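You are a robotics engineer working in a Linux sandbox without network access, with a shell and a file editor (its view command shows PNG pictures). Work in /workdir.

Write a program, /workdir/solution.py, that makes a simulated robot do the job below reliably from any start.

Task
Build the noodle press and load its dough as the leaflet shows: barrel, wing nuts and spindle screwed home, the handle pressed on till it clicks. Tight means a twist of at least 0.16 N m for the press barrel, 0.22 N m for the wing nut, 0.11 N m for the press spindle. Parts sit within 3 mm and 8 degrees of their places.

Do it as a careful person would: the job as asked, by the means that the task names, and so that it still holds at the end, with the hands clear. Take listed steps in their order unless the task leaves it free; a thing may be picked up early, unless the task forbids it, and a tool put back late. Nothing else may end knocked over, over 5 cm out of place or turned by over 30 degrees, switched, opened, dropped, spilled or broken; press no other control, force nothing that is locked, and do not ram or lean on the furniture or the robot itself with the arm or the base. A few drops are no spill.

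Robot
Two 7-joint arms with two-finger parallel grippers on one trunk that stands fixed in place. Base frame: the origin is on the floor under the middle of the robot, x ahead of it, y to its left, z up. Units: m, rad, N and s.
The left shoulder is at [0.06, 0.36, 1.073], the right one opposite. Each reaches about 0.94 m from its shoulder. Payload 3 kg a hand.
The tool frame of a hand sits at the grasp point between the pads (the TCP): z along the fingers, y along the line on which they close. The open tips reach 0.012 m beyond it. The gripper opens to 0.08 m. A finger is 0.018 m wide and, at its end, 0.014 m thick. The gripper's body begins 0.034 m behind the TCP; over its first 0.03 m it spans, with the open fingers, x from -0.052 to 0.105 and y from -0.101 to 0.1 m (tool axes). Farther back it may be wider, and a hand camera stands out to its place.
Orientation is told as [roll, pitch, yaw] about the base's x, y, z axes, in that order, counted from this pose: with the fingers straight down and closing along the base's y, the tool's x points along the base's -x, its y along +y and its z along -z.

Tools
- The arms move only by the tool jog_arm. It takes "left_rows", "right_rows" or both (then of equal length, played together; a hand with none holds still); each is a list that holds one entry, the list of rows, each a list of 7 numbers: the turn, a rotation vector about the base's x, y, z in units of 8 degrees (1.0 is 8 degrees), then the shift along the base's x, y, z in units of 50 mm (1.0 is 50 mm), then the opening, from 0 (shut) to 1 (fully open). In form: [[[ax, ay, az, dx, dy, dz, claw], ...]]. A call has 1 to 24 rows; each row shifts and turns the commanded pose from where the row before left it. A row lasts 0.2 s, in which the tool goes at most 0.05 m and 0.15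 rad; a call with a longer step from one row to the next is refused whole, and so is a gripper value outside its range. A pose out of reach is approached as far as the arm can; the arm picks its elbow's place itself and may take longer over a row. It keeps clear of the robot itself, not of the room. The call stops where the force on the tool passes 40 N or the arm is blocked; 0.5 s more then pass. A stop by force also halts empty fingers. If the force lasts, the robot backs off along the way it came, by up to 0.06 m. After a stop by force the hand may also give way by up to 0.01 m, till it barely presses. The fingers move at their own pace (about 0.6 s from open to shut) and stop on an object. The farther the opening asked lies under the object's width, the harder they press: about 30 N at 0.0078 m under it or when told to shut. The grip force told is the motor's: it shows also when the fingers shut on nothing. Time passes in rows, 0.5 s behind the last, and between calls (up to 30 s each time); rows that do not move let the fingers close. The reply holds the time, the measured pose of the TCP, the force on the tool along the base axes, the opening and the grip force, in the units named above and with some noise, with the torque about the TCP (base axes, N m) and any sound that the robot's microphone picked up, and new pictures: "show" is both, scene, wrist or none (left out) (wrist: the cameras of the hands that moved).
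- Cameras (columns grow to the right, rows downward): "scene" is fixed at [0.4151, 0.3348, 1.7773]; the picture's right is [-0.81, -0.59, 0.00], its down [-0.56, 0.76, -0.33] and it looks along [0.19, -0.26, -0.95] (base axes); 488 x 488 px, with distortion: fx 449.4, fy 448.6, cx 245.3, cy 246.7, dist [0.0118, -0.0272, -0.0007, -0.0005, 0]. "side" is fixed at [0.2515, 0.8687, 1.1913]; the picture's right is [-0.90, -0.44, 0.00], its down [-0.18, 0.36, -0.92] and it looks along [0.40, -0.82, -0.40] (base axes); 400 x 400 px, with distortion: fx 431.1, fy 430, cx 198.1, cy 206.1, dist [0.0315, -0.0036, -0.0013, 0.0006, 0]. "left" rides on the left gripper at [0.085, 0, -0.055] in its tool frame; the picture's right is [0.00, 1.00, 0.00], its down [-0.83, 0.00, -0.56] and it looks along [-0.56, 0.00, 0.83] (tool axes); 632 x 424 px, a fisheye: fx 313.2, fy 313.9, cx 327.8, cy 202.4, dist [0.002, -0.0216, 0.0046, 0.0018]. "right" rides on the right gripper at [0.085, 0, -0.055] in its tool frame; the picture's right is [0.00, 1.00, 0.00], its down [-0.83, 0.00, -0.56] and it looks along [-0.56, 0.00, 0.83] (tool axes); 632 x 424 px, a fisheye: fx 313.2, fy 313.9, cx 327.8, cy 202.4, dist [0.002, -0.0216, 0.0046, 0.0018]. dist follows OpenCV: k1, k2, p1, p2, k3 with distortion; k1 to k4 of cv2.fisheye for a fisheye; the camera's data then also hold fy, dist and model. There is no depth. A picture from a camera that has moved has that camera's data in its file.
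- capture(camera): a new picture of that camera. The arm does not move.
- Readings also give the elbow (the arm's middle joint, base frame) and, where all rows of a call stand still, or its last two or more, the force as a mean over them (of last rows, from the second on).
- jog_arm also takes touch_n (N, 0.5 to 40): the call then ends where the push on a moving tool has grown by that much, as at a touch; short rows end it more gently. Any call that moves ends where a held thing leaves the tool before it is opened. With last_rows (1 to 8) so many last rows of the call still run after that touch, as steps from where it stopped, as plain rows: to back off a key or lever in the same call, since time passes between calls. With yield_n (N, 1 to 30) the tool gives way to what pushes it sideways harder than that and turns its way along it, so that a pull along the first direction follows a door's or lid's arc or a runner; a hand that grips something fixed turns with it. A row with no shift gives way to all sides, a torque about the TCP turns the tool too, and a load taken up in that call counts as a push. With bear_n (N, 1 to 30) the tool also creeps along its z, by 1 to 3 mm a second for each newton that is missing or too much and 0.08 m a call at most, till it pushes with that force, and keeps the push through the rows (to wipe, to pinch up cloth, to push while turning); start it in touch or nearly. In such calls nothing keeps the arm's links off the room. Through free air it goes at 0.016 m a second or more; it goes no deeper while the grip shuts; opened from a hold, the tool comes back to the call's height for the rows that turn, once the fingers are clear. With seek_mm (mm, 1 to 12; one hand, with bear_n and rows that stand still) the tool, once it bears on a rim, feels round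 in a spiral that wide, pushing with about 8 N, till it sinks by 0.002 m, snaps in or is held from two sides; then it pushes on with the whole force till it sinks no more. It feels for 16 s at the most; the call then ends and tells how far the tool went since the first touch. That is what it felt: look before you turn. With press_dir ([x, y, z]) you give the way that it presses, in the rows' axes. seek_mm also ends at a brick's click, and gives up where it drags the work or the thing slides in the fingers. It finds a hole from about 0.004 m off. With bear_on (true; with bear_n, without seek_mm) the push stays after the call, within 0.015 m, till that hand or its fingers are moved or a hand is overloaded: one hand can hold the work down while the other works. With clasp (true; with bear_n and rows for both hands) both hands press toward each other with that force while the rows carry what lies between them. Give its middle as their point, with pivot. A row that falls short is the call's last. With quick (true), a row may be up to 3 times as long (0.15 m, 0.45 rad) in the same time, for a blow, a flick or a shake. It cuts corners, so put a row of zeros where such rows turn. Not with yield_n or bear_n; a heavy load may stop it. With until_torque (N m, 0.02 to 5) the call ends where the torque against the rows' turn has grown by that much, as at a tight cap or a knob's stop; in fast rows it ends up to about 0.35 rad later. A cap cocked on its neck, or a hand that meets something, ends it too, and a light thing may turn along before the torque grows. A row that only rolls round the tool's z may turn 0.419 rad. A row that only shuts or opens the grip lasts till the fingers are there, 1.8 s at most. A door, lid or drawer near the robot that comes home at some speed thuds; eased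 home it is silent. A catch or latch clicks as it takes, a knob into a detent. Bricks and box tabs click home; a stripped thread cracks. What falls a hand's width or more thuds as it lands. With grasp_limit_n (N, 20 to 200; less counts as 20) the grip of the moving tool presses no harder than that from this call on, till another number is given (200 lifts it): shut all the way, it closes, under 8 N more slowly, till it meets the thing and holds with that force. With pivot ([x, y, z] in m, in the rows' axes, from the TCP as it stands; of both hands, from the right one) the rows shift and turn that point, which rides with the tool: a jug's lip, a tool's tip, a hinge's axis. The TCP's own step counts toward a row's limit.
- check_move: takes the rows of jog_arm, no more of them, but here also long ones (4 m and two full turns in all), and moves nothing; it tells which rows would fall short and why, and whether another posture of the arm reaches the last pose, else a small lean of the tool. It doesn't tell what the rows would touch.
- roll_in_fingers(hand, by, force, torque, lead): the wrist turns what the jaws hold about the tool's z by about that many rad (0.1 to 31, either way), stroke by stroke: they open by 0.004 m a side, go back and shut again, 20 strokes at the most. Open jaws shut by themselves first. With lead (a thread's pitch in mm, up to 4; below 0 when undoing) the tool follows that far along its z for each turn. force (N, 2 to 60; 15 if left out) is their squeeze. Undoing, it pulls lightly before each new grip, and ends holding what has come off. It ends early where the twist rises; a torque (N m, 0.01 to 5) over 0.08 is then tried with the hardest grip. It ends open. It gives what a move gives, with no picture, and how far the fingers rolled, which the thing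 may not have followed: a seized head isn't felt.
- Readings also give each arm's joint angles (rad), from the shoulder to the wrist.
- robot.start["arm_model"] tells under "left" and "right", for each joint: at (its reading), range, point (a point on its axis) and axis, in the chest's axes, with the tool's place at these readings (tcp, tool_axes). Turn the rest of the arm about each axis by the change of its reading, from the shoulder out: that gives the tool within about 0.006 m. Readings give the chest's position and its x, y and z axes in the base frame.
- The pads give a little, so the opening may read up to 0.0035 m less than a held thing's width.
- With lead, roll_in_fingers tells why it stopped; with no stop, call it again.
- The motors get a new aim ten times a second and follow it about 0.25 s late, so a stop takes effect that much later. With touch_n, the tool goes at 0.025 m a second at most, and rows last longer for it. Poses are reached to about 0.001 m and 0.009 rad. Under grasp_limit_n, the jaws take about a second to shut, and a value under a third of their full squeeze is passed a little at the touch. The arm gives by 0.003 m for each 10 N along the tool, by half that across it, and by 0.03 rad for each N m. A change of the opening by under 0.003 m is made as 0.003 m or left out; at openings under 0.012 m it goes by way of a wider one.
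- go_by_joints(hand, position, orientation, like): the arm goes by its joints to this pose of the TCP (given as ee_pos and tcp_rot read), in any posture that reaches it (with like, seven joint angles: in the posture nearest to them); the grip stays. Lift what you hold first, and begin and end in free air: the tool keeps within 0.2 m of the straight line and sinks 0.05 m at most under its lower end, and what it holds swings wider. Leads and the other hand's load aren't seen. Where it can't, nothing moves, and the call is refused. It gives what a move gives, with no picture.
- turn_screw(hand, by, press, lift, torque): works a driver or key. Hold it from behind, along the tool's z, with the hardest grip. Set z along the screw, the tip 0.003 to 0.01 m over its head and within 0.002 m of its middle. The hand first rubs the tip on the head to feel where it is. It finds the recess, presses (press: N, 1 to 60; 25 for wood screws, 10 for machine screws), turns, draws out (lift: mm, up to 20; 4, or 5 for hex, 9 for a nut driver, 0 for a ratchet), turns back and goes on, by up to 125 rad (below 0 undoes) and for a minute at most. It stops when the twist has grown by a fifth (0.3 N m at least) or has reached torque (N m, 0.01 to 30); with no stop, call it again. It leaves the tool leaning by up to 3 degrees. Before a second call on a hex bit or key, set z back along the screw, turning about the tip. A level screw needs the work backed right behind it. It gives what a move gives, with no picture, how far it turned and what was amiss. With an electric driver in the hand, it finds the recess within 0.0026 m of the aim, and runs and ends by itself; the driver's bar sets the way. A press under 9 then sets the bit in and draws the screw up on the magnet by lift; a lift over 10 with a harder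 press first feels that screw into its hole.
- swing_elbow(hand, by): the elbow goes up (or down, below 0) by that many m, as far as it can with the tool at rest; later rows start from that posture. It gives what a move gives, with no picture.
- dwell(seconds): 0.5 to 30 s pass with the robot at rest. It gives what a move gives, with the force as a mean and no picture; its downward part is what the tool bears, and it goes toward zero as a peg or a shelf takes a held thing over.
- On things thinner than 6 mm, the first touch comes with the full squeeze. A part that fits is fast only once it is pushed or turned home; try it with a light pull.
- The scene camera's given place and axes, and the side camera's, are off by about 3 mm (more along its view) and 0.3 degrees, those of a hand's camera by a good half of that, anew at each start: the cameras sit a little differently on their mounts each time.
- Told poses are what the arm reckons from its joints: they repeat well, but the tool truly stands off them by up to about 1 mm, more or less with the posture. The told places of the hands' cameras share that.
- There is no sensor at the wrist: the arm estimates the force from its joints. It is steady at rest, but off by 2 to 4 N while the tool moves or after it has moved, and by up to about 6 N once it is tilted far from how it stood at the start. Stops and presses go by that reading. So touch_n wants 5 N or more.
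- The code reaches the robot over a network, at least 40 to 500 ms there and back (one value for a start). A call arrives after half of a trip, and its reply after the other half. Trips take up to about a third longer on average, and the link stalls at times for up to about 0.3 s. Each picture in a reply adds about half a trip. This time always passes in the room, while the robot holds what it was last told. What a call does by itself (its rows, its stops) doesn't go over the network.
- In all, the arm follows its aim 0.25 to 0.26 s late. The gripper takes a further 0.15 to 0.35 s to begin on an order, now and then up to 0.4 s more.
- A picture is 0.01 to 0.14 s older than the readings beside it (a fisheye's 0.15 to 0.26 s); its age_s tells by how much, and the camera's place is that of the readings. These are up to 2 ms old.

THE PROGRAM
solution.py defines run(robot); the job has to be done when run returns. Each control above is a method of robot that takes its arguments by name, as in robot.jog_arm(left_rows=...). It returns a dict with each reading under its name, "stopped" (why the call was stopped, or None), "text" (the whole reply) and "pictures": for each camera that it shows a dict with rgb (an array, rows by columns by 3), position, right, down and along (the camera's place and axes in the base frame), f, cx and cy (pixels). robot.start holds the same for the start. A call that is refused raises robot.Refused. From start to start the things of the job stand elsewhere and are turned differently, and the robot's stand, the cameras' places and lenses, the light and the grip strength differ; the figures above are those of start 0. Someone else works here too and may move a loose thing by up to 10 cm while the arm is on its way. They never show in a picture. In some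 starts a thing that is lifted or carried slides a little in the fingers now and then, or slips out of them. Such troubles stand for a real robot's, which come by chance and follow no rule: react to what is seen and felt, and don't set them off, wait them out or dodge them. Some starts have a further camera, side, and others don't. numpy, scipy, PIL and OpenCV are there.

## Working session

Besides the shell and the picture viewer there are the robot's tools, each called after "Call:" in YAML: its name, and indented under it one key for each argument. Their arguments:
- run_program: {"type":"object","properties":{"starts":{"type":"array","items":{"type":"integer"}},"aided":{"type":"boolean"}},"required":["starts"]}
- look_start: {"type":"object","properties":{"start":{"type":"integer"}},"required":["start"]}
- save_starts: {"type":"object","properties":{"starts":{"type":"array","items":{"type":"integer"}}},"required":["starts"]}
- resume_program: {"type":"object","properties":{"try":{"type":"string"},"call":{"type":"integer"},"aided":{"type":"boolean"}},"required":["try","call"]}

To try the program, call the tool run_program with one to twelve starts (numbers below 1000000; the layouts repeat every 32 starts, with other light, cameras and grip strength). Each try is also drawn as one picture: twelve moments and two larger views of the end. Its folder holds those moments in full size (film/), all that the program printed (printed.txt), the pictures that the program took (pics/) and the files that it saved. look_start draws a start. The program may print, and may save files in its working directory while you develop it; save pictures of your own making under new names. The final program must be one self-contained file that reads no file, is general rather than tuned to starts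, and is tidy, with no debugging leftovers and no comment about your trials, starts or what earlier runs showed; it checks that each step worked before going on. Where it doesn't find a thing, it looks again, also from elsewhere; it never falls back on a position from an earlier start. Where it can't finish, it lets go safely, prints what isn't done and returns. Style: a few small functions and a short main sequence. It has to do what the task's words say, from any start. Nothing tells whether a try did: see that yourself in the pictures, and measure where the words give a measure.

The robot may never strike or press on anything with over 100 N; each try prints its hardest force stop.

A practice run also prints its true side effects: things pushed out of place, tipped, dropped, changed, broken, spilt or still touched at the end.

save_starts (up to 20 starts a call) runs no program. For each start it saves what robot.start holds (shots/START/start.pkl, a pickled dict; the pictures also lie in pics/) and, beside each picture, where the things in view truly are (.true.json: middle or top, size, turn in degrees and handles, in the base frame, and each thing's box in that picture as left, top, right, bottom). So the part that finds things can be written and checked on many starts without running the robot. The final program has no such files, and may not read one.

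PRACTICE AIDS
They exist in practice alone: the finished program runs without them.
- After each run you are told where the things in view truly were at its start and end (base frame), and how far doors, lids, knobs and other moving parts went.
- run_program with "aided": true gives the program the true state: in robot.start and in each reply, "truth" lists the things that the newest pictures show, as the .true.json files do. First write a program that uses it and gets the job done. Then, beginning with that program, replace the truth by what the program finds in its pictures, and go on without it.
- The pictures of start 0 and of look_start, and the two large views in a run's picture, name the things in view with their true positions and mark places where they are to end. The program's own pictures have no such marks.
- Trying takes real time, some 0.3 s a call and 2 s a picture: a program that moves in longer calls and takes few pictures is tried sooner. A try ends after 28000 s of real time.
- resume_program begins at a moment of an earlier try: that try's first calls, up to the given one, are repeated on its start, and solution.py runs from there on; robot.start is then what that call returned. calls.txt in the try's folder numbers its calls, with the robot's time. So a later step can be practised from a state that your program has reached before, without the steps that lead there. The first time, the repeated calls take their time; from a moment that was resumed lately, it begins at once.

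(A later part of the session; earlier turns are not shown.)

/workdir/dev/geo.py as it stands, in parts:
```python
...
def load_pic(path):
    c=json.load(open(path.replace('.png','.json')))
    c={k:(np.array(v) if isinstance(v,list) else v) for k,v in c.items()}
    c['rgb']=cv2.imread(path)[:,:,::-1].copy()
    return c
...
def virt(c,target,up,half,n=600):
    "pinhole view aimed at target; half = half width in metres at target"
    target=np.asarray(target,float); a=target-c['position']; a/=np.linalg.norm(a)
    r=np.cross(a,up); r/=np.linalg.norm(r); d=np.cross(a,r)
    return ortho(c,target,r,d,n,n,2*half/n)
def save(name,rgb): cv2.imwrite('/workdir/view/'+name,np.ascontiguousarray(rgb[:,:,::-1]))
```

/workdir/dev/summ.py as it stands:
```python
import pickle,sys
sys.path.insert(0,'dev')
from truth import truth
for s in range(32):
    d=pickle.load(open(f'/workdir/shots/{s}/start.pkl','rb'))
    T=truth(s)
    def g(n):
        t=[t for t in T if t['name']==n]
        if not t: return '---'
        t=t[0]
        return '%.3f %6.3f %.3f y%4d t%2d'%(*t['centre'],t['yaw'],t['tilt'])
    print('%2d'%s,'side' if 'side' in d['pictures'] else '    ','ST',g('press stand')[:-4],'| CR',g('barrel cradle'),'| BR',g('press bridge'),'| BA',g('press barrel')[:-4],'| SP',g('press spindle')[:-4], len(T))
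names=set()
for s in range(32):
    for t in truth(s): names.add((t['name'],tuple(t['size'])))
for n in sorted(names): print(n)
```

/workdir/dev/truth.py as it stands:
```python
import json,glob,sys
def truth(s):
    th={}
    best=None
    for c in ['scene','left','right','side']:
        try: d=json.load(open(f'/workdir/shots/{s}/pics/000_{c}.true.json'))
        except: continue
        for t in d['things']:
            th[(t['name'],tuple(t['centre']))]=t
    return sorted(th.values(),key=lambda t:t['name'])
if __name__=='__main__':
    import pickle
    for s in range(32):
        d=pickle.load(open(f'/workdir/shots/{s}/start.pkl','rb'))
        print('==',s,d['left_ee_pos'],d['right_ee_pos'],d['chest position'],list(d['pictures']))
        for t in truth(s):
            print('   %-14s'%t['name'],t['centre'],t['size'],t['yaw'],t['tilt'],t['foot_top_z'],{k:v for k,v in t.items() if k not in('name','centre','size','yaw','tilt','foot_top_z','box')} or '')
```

View /workdir/view/leaf_a.png

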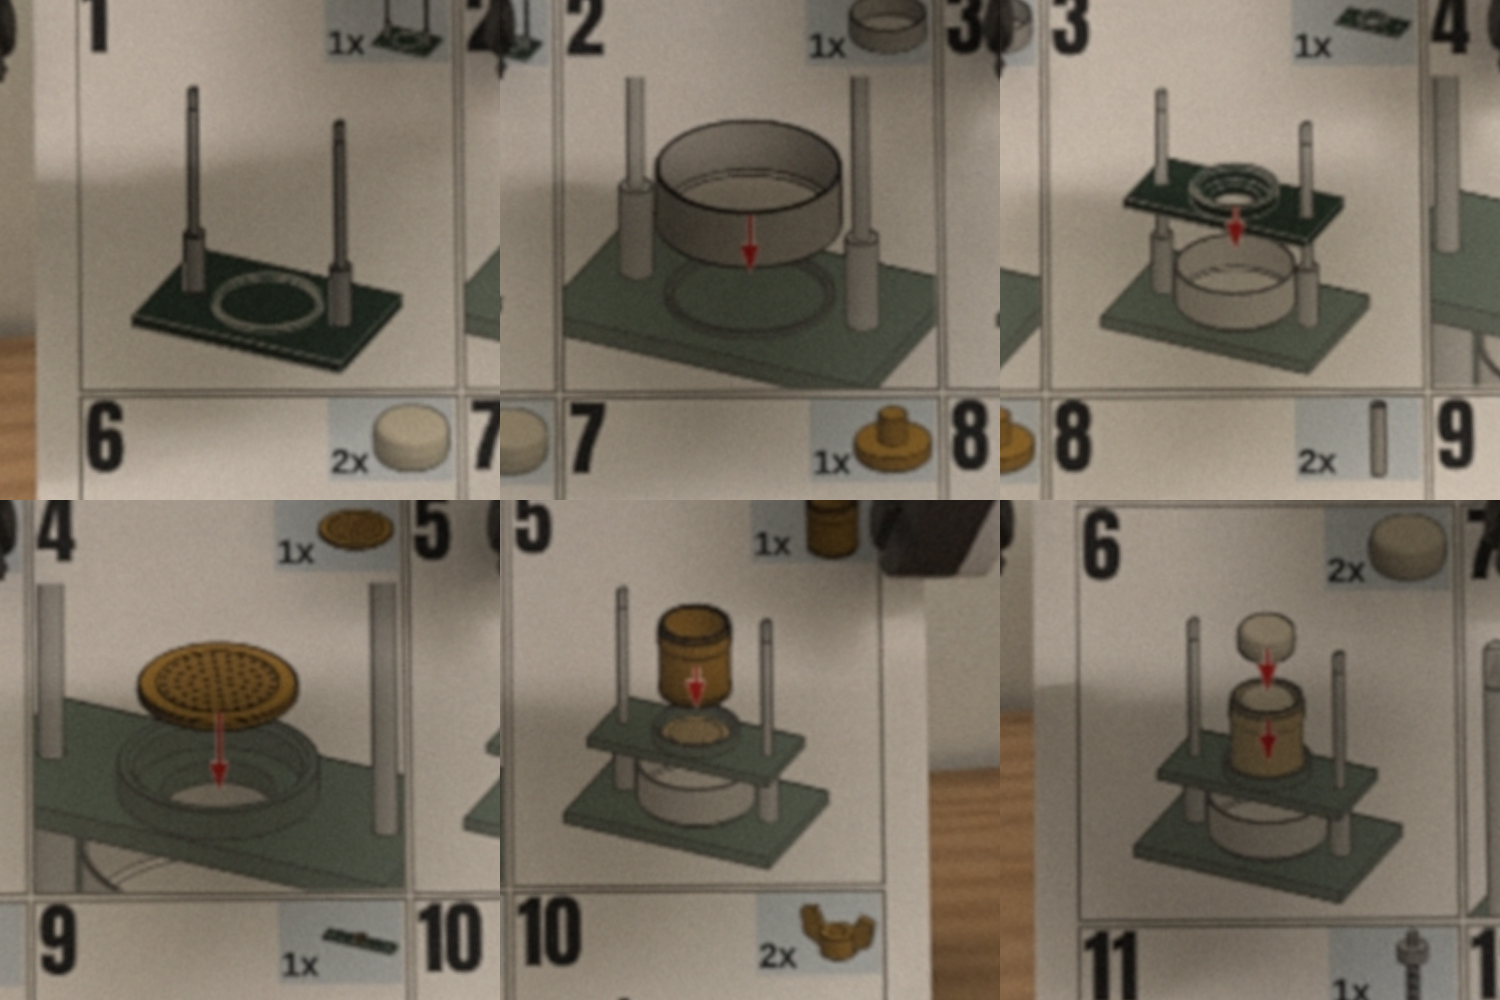

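View /workdir/view/leaf_b.png

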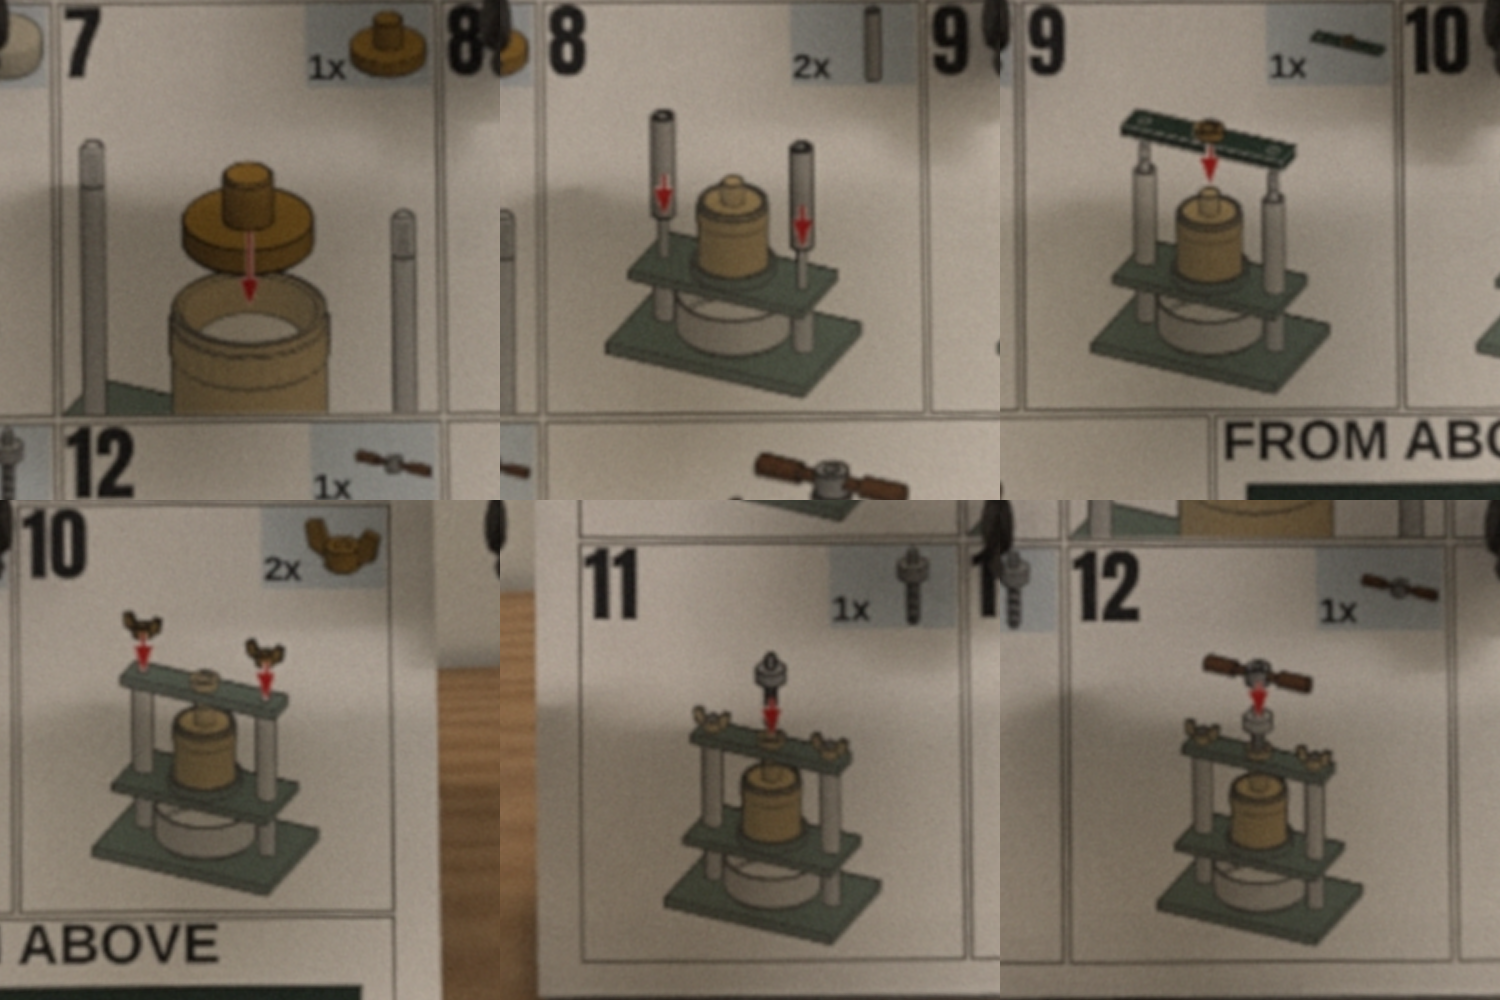

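View /workdir/view/leaf_c.png

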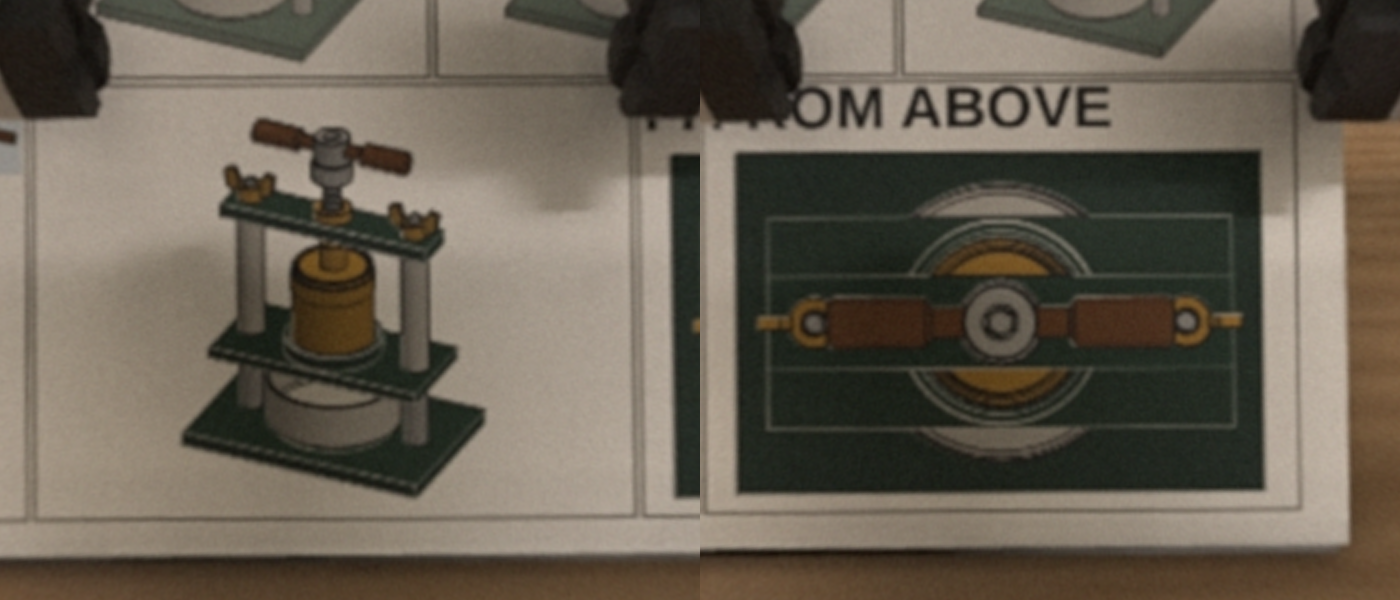

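```bash
cd /workdir
cat > solution.py <<'E'
import numpy as np, os, sys
from scipy.spatial.transform import Rotation as Rot
R0=np.diag([-1.,1,-1])
def rot(rpy): return Rot.from_euler('xyz',rpy).as_matrix()@R0
class Arm:
    def __init__(s,robot,name):
        s.robot,s.name,s.r=robot,name,robot.start; s.claw=1.0
    @property
    def p(s): return np.array(s.r[s.name+'_ee_pos'])
    @property
    def R(s): return rot(s.r[s.name+'_tcp_rot'])
    def go(s,p,R,**k):
        d=np.asarray(p)-s.p; w=Rot.from_matrix(R@s.R.T).as_rotvec()
        n=int(max(1,np.ceil(np.linalg.norm(d)/0.04),np.ceil(np.linalg.norm(w)/0.13)))
        rows=[[*(w/n/np.radians(8)),*(d/n/0.05),s.claw]]*n
        for i in range(0,n,24):
            s.r=s.robot.jog_arm(**{s.name+'_rows':[[[float(x) for x in r] for r in rows[i:i+24]]]},**k)
        if s.r['stopped'] or np.linalg.norm(s.p-p)>0.003: print(s.name,np.round(p,4),s.p,s.r[s.name+'_tcp_rot'],s.r['stopped'])
    def view(s,t,el,az,d):
        R=rot([0,np.radians(el-56),np.radians(az)]); cam=np.array([0.085,0,-0.055]); along=R@np.array([-0.56,0,0.83])
        p=np.array(t)-along*d-R@cam
        s.go([*s.p[:2],max(s.p[2],0.97)],s.R); s.go([*p[:2],max(p[2],0.97)],R); s.go(p,R)
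        s.robot.dwell(seconds=0.5)
        r=s.robot.capture(camera=s.name); print(s.name,t,el,az,d,r['taken'])
def run(robot):
    L=Arm(robot,'left');Rr=Arm(robot,'right')
    for t in [[0.402,0.374,0.762],[0.403,0.246,0.757],[0.5,0.275,0.79],[0.505,0.41,0.77],[0.488,0.496,0.75]]:
        L.view(t,85,0,0.14); L.view(t,50,0,0.15)
    L.view([0.402,0.33,0.762],15,0,0.17)
    L.view([0.5,0.275,0.775],20,0,0.17)
    L.view([0.488,0.496,0.75],20,-70,0.16)
    L.view([0.526,0.063,0.78],20,-5,0.19)
    L.view([0.526,0.063,0.9],15,-5,0.17)
    L.view([0.526,0.063,0.924],85,-5,0.14)
    L.view([0.526,0.063,0.75],55,-5,0.2)
    L.go([0.45,0.4,1.05],R0)
    for t in [[0.4,-0.15,0.768],[0.4,-0.285,0.77],[0.49,-0.115,0.76],[0.515,-0.205,0.82],[0.595,-0.255,0.76],[0.595,-0.14,0.834]]:
        Rr.view(t,85,0,0.135); Rr.view(t,50,0,0.15)
    Rr.view([0.4,-0.24,0.76],15,0,0.16)
    Rr.view([0.5,-0.16,0.78],20,0,0.16)
    Rr.view([0.515,-0.205,0.81],15,0,0.125)
    Rr.view([0.595,-0.255,0.76],25,30,0.17)
E
```

```text
(no output)
```

Call:
run_program:
  starts: [5]

```text
start 5: the program ran to its end; ended at 206 s after 166 calls; force stops 0; side effects: pressed on wallx- with the arm or base; picture: runs/004_start5/film.png
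truly, at the start (base frame, m): press stand middle [0.526, 0.063, 0.832], turned -95.0 degrees; noodle bowl middle [0.505, 0.41, 0.762], turned -90.0 degrees; barrel cradle middle [0.402, 0.374, 0.762], turned -90.0 degrees; noodle disc middle [0.403, 0.246, 0.755], turned -90.0 degrees; press piston middle [0.4, -0.285, 0.758], turned -90.0 degrees; press bridge middle [0.488, 0.496, 0.749], turned -176.0 degrees; dough lump middle [0.4, -0.117, 0.756], turned -90.0 degrees; spacer tube middle [0.595, -0.11, 0.789], turned -90.0 degrees; dough lump middle [0.4, -0.192, 0.756], turned -90.0 degrees; spacer tube middle [0.595, -0.165, 0.789], turned -90.0 degrees; press barrel middle [0.5, 0.275, 0.774], turned -90.0 degrees; wing nut middle [0.49, -0.115, 0.754], turned -90.0 degrees; wing nut middle [0.49, -0.28, 0.754], turned -90.0 degrees; press spindle middle [0.515, -0.205, 0.782], turned -90.0 degrees; press handle middle [0.595, -0.255, 0.753], turned -90.0 degrees; red tray middle [0.495, -0.2, 0.755], turned -90.0 degrees
truly, at the end (base frame, m): press stand middle [0.526, 0.063, 0.832], turned -95.0 degrees; noodle bowl middle [0.505, 0.41, 0.762], turned -90.0 degrees; barrel cradle middle [0.402, 0.374, 0.762], turned -90.0 degrees; noodle disc middle [0.403, 0.246, 0.755], turned -90.0 degrees; press piston middle [0.4, -0.285, 0.758], turned -90.0 degrees; press bridge middle [0.488, 0.496, 0.749], turned -176.0 degrees; dough lump middle [0.4, -0.117, 0.756], turned -90.0 degrees; spacer tube middle [0.595, -0.11, 0.789], turned -90.0 degrees; dough lump middle [0.4, -0.192, 0.756], turned -90.0 degrees; spacer tube middle [0.595, -0.165, 0.789], turned -90.0 degrees; press barrel middle [0.5, 0.275, 0.774], turned -90.0 degrees; wing nut middle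 [0.49, -0.115, 0.754], turned -90.0 degrees; wing nut middle [0.49, -0.28, 0.754], turned -90.0 degrees; press spindle middle [0.515, -0.205, 0.782], turned -90.0 degrees; press handle middle [0.595, -0.255, 0.753], turned -90.0 degrees; red tray middle [0.495, -0.2, 0.755], turned -90.0 degrees
13   0.97  ] [ 0.527 -0.115  0.96 ] [-0.002, 0.505, 0.0] None
right [0.49, -0.115, 0.76] 50 0 0.15 
right [0.515, -0.205, 0.82] 85 0 0.135 
right [0.515, -0.205, 0.82] 50 0 0.15 
right [0.595, -0.255, 0.76] 85 0 0.135 
right [0.595, -0.255, 0.76] 50 0 0.15 
right [0.595, -0.14, 0.834] 85 0 0.135 
right [0.595, -0.14, 0.834] 50 0 0.15 
right [ 0.3455 -0.24    0.97  ] [ 0.3796 -0.2255  0.9686] [-0.007, -0.621, 0.007] stopped in row 7 (right hand): the arm was blocked (forearm on something outside); the commanded pose is now the measured one
right [ 0.3455 -0.24    0.8157] [ 0.3798 -0.2264  0.9681] [-0.01, -0.62, 0.007] stopped in row 1 (right hand): the arm was blocked (forearm on something outside); the commanded pose is now the measured one
right [0.4, -0.24, 0.76] 15 0 0.16 
right [ 0.4505 -0.16    0.97  ] [ 0.38   -0.2265  0.9677] [-0.009, -0.62, 0.007] stopped in row 2 (right hand): the arm was blocked; the commanded pose is now the measured one
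right [ 0.4505 -0.16    0.8402] [ 0.4235 -0.1889  0.8905] [-0.003, -0.628, 0.0] stopped in row 5 (right hand): the arm was blocked; the commanded pose is now the measured one
right [0.5, -0.16, 0.78] 20 0 0.16 
right [ 0.4235 -0.1889  0.97  ] [ 0.423  -0.1877  0.8948] [-0.019, -0.632, 0.019] stopped in row 2 (right hand): the arm was blocked (forearm on something outside); the commanded pose is now the measured one
right [ 0.4943 -0.205   0.97  ] [ 0.4394 -0.1906  0.9123] [-0.017, -0.646, 0.02] stopped in row 3 (right hand): the arm was blocked (forearm on something outside); the commanded pose is now the measured one
right [ 0.4943 -0.205   0.8566] [ 0.46   -0.1974  0.8931] [-0.038, -0.681, 0.03] stopped in row 2 (right hand): the arm was blocked (forearm on something outside); the commanded pose is now the measured one
right [0.515, -0.205, 0.81] 15 0 0.125 
right [ 0.46   -0.1974  0.97  ] [ 0.46   -0.1977  0.8927] [-0.042, -0.683, 0.033] stopped in row 1 (right hand): the arm was blocked (forearm on something outside); the commanded pose is now the measured one
right [ 0.549  -0.2815  0.97  ] [ 0.4601 -0.1858  0.8934] [-0.047, -0.681, 0.043] stopped in row 2 (right hand): the arm was blocked (forearm on something outside); the commanded pose is now the measured one
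right [ 0.549  -0.2815  0.8285] [ 0.4724 -0.1912  0.8875] [-0.124, -0.682, 0.201] stopped in row 2 (right hand): the arm was blocked (forearm on something outside); the commanded pose is now the measured one
right [0.595, -0.255, 0.76] 25 30 0.17
```

```bash
cd /workdir; cat runs/004_start5/printed.txt | head -36 | cut -c1-150; cat > dev/closeups.py <<'E'
import sys,glob; sys.path.insert(0,'/workdir/dev')
from geo import *
import re
fs=sorted(glob.glob('/workdir/runs/004_start5/pics/*.png'))[4:]
V=[l for l in open('/workdir/runs/004_start5/printed.txt') if re.match(r'\w+ \[\d\.\d+, ',l)]
views=[]
for f,l in zip(fs,V):
    t=eval(l[l.index('['):l.index(']')+1]); views.append((load_pic(f),np.array(t)))
def show(items,name,cols=3,n=500):
    ims=[]
    for i,half,*t in items:
        c,tt=views[i]; im=virt(c,t[0] if t else tt,c['down'],half,n).copy(); cv2.putText(im,str(i),(5,20),0,0.6,(255,255,0),2); ims.append(im)
    while len(ims)%cols: ims.append(ims[0]*0)
    save(name,np.vstack([np.hstack(ims[r:r+cols]) for r in range(0,len(ims),cols)]))
E
python3 - <<'E'
import sys; sys.path.insert(0,'/workdir/dev')
from closeups import *
print(len(views))
show([(0,0.085),(1,0.085),(10,0.1),(2,0.04),(3,0.04),(11,0.06),(4,0.045),(5,0.05),(7,0.06)],'c1.png')
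show([(8,0.085),(9,0.085),(12,0.06),(13,0.1),(14,0.075),(16,0.1)],'c2.png')
E
```

```text
left [0.402, 0.374, 0.762] 85 0 0.14 
left [0.402, 0.374, 0.762] 50 0 0.15 
left [0.403, 0.246, 0.757] 85 0 0.14 
left [0.403, 0.246, 0.757] 50 0 0.15 
left [0.5, 0.275, 0.79] 85 0 0.14 
left [0.5, 0.275, 0.79] 50 0 0.15 
left [0.505, 0.41, 0.77] 85 0 0.14 
left [0.505, 0.41, 0.77] 50 0 0.15 
left [0.488, 0.496, 0.75] 85 0 0.14 
left [0.488, 0.496, 0.75] 50 0 0.15 
left [0.3378 0.33   0.97  ] [0.395  0.3945 0.9704] [-0.002, -0.475, 0.0] None
left [0.3378 0.33   0.8203] [0.3953 0.3945 0.9688] [-0.004, -0.47, 0.0] None
left [0.402, 0.33, 0.762] 15 0 0.17 
left [0.5, 0.275, 0.775] 20 0 0.17 
left [0.488, 0.496, 0.75] 20 -70 0.16 
left [0.526, 0.063, 0.78] 20 -5 0.19 
left [0.526, 0.063, 0.9] 15 -5 0.17 
left [0.526, 0.063, 0.924] 85 -5 0.14 
left [0.526, 0.063, 0.75] 55 -5 0.2 
right [0.4, -0.15, 0.768] 85 0 0.135 
right [0.4, -0.15, 0.768] 50 0 0.15 
right [0.4, -0.285, 0.77] 85 0 0.135 
right [0.4, -0.285, 0.77] 50 0 0.15 
right [ 0.5259 -0.115   0.8053] [ 0.5323 -0.113   0.8158] [0.007, 0.456, 0.002] None
right [0.49, -0.115, 0.76] 85 0 0.135 
right [ 0.5323 -0.113   0.97  ] [ 0.527 -0.115  0.96 ] [-0.002, 0.505, 0.0] None
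right [0.49, -0.115, 0.76] 50 0 0.15 
right [0.515, -0.205, 0.82] 85 0 0.135 
right [0.515, -0.205, 0.82] 50 0 0.15 
right [0.595, -0.255, 0.76] 85 0 0.135 
right [0.595, -0.255, 0.76] 50 0 0.15 
right [0.595, -0.14, 0.834] 85 0 0.135 
right [0.595, -0.14, 0.834] 50 0 0.15 
right [ 0.3455 -0.24    0.97  ] [ 0.3796 -0.2255  0.9686] [-0.007, -0.621, 0.007] stopped in row 7 (right hand): the arm was blocked (forearm on somet
right [ 0.3455 -0.24    0.8157] [ 0.3798 -0.2264  0.9681] [-0.01, -0.62, 0.007] stopped in row 1 (right hand): the arm was blocked (forearm on somethi
right [0.4, -0.24, 0.76] 15 0 0.16 
33
```

View /workdir/view/c1.png

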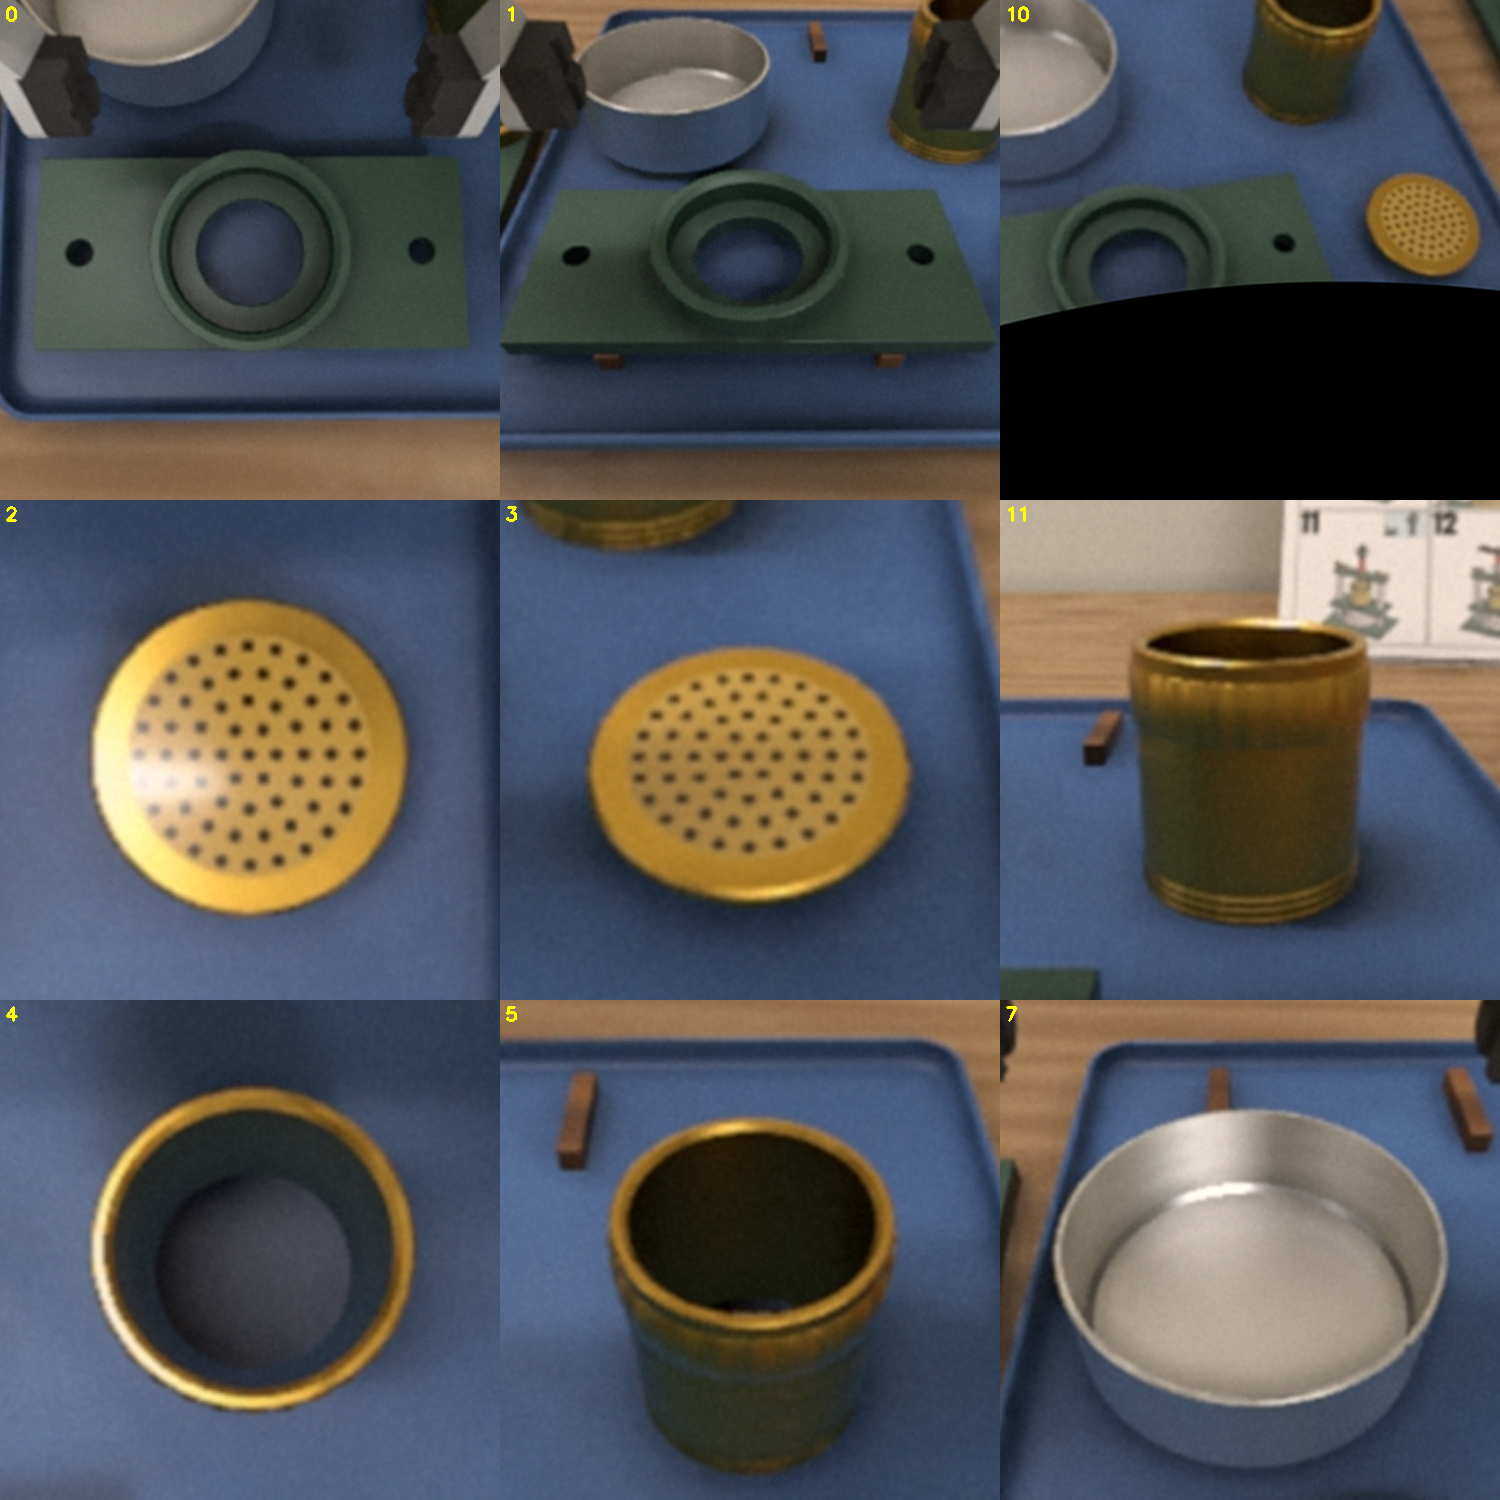

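View /workdir/view/c2.png

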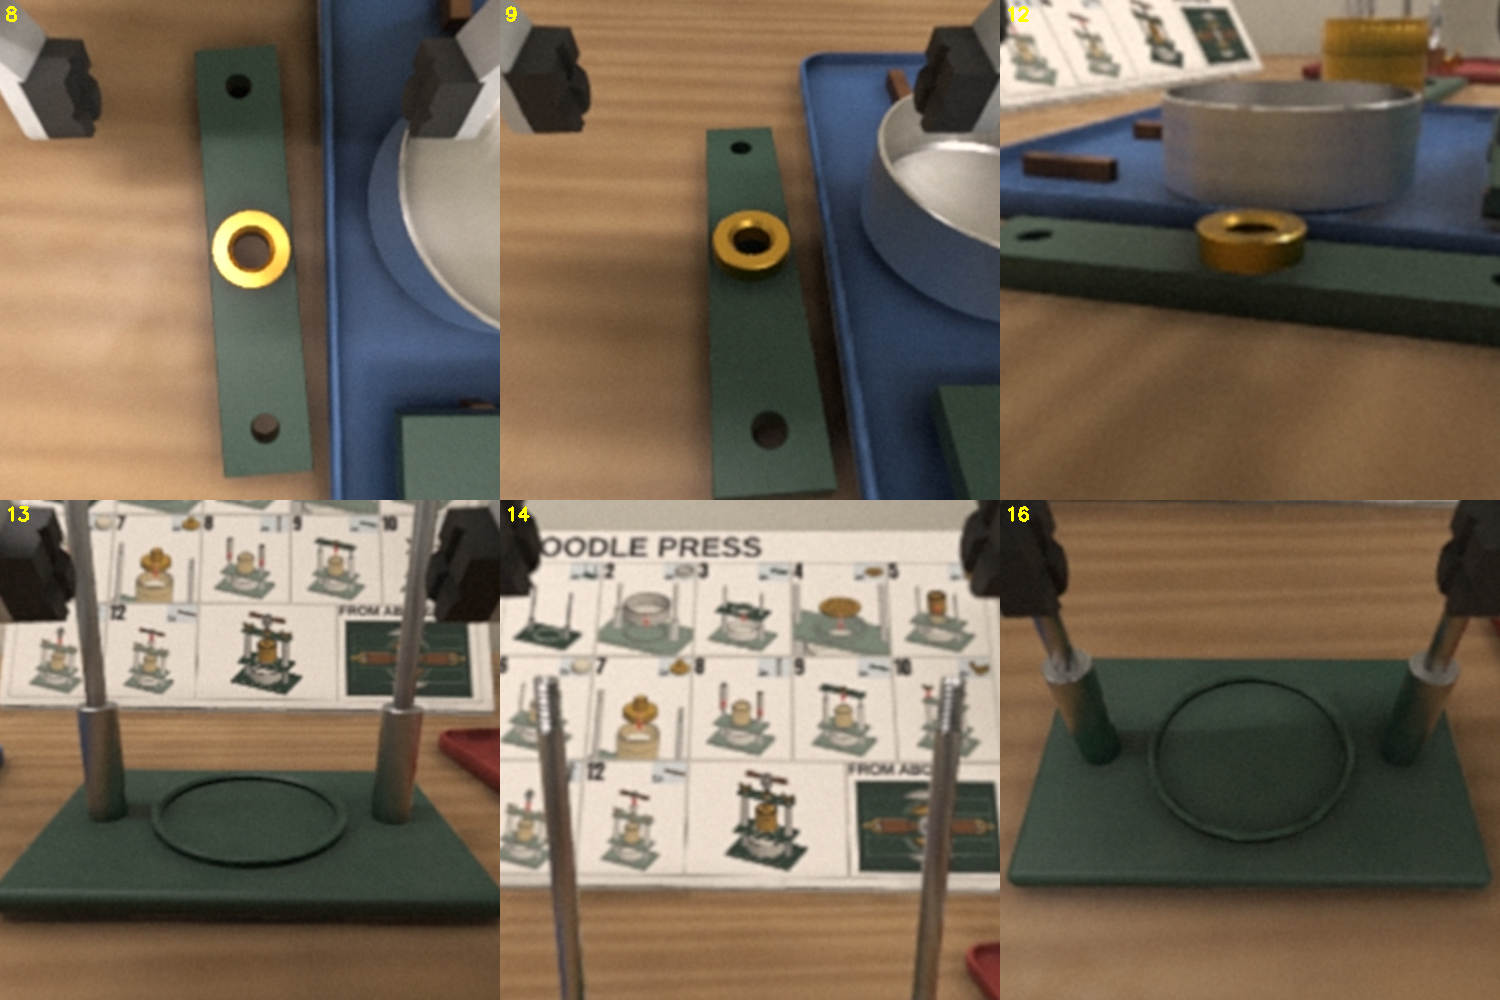

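```bash
cd /workdir; python3 - <<'E'
import sys; sys.path.insert(0,'/workdir/dev')
from closeups import *
show([(18,0.065),(20,0.035),(21,0.03),(22,0.03),(23,0.025),(24,0.05,[0.515,-0.205,0.79]),(25,0.065),(26,0.065),(28,0.06,[0.595,-0.14,0.8]),(27,0.04),(31,0.05,[0.515,-0.205,0.79]),(15,0.08)],'c3.png',cols=4,n=400)
E
```

```text
(no output)
```

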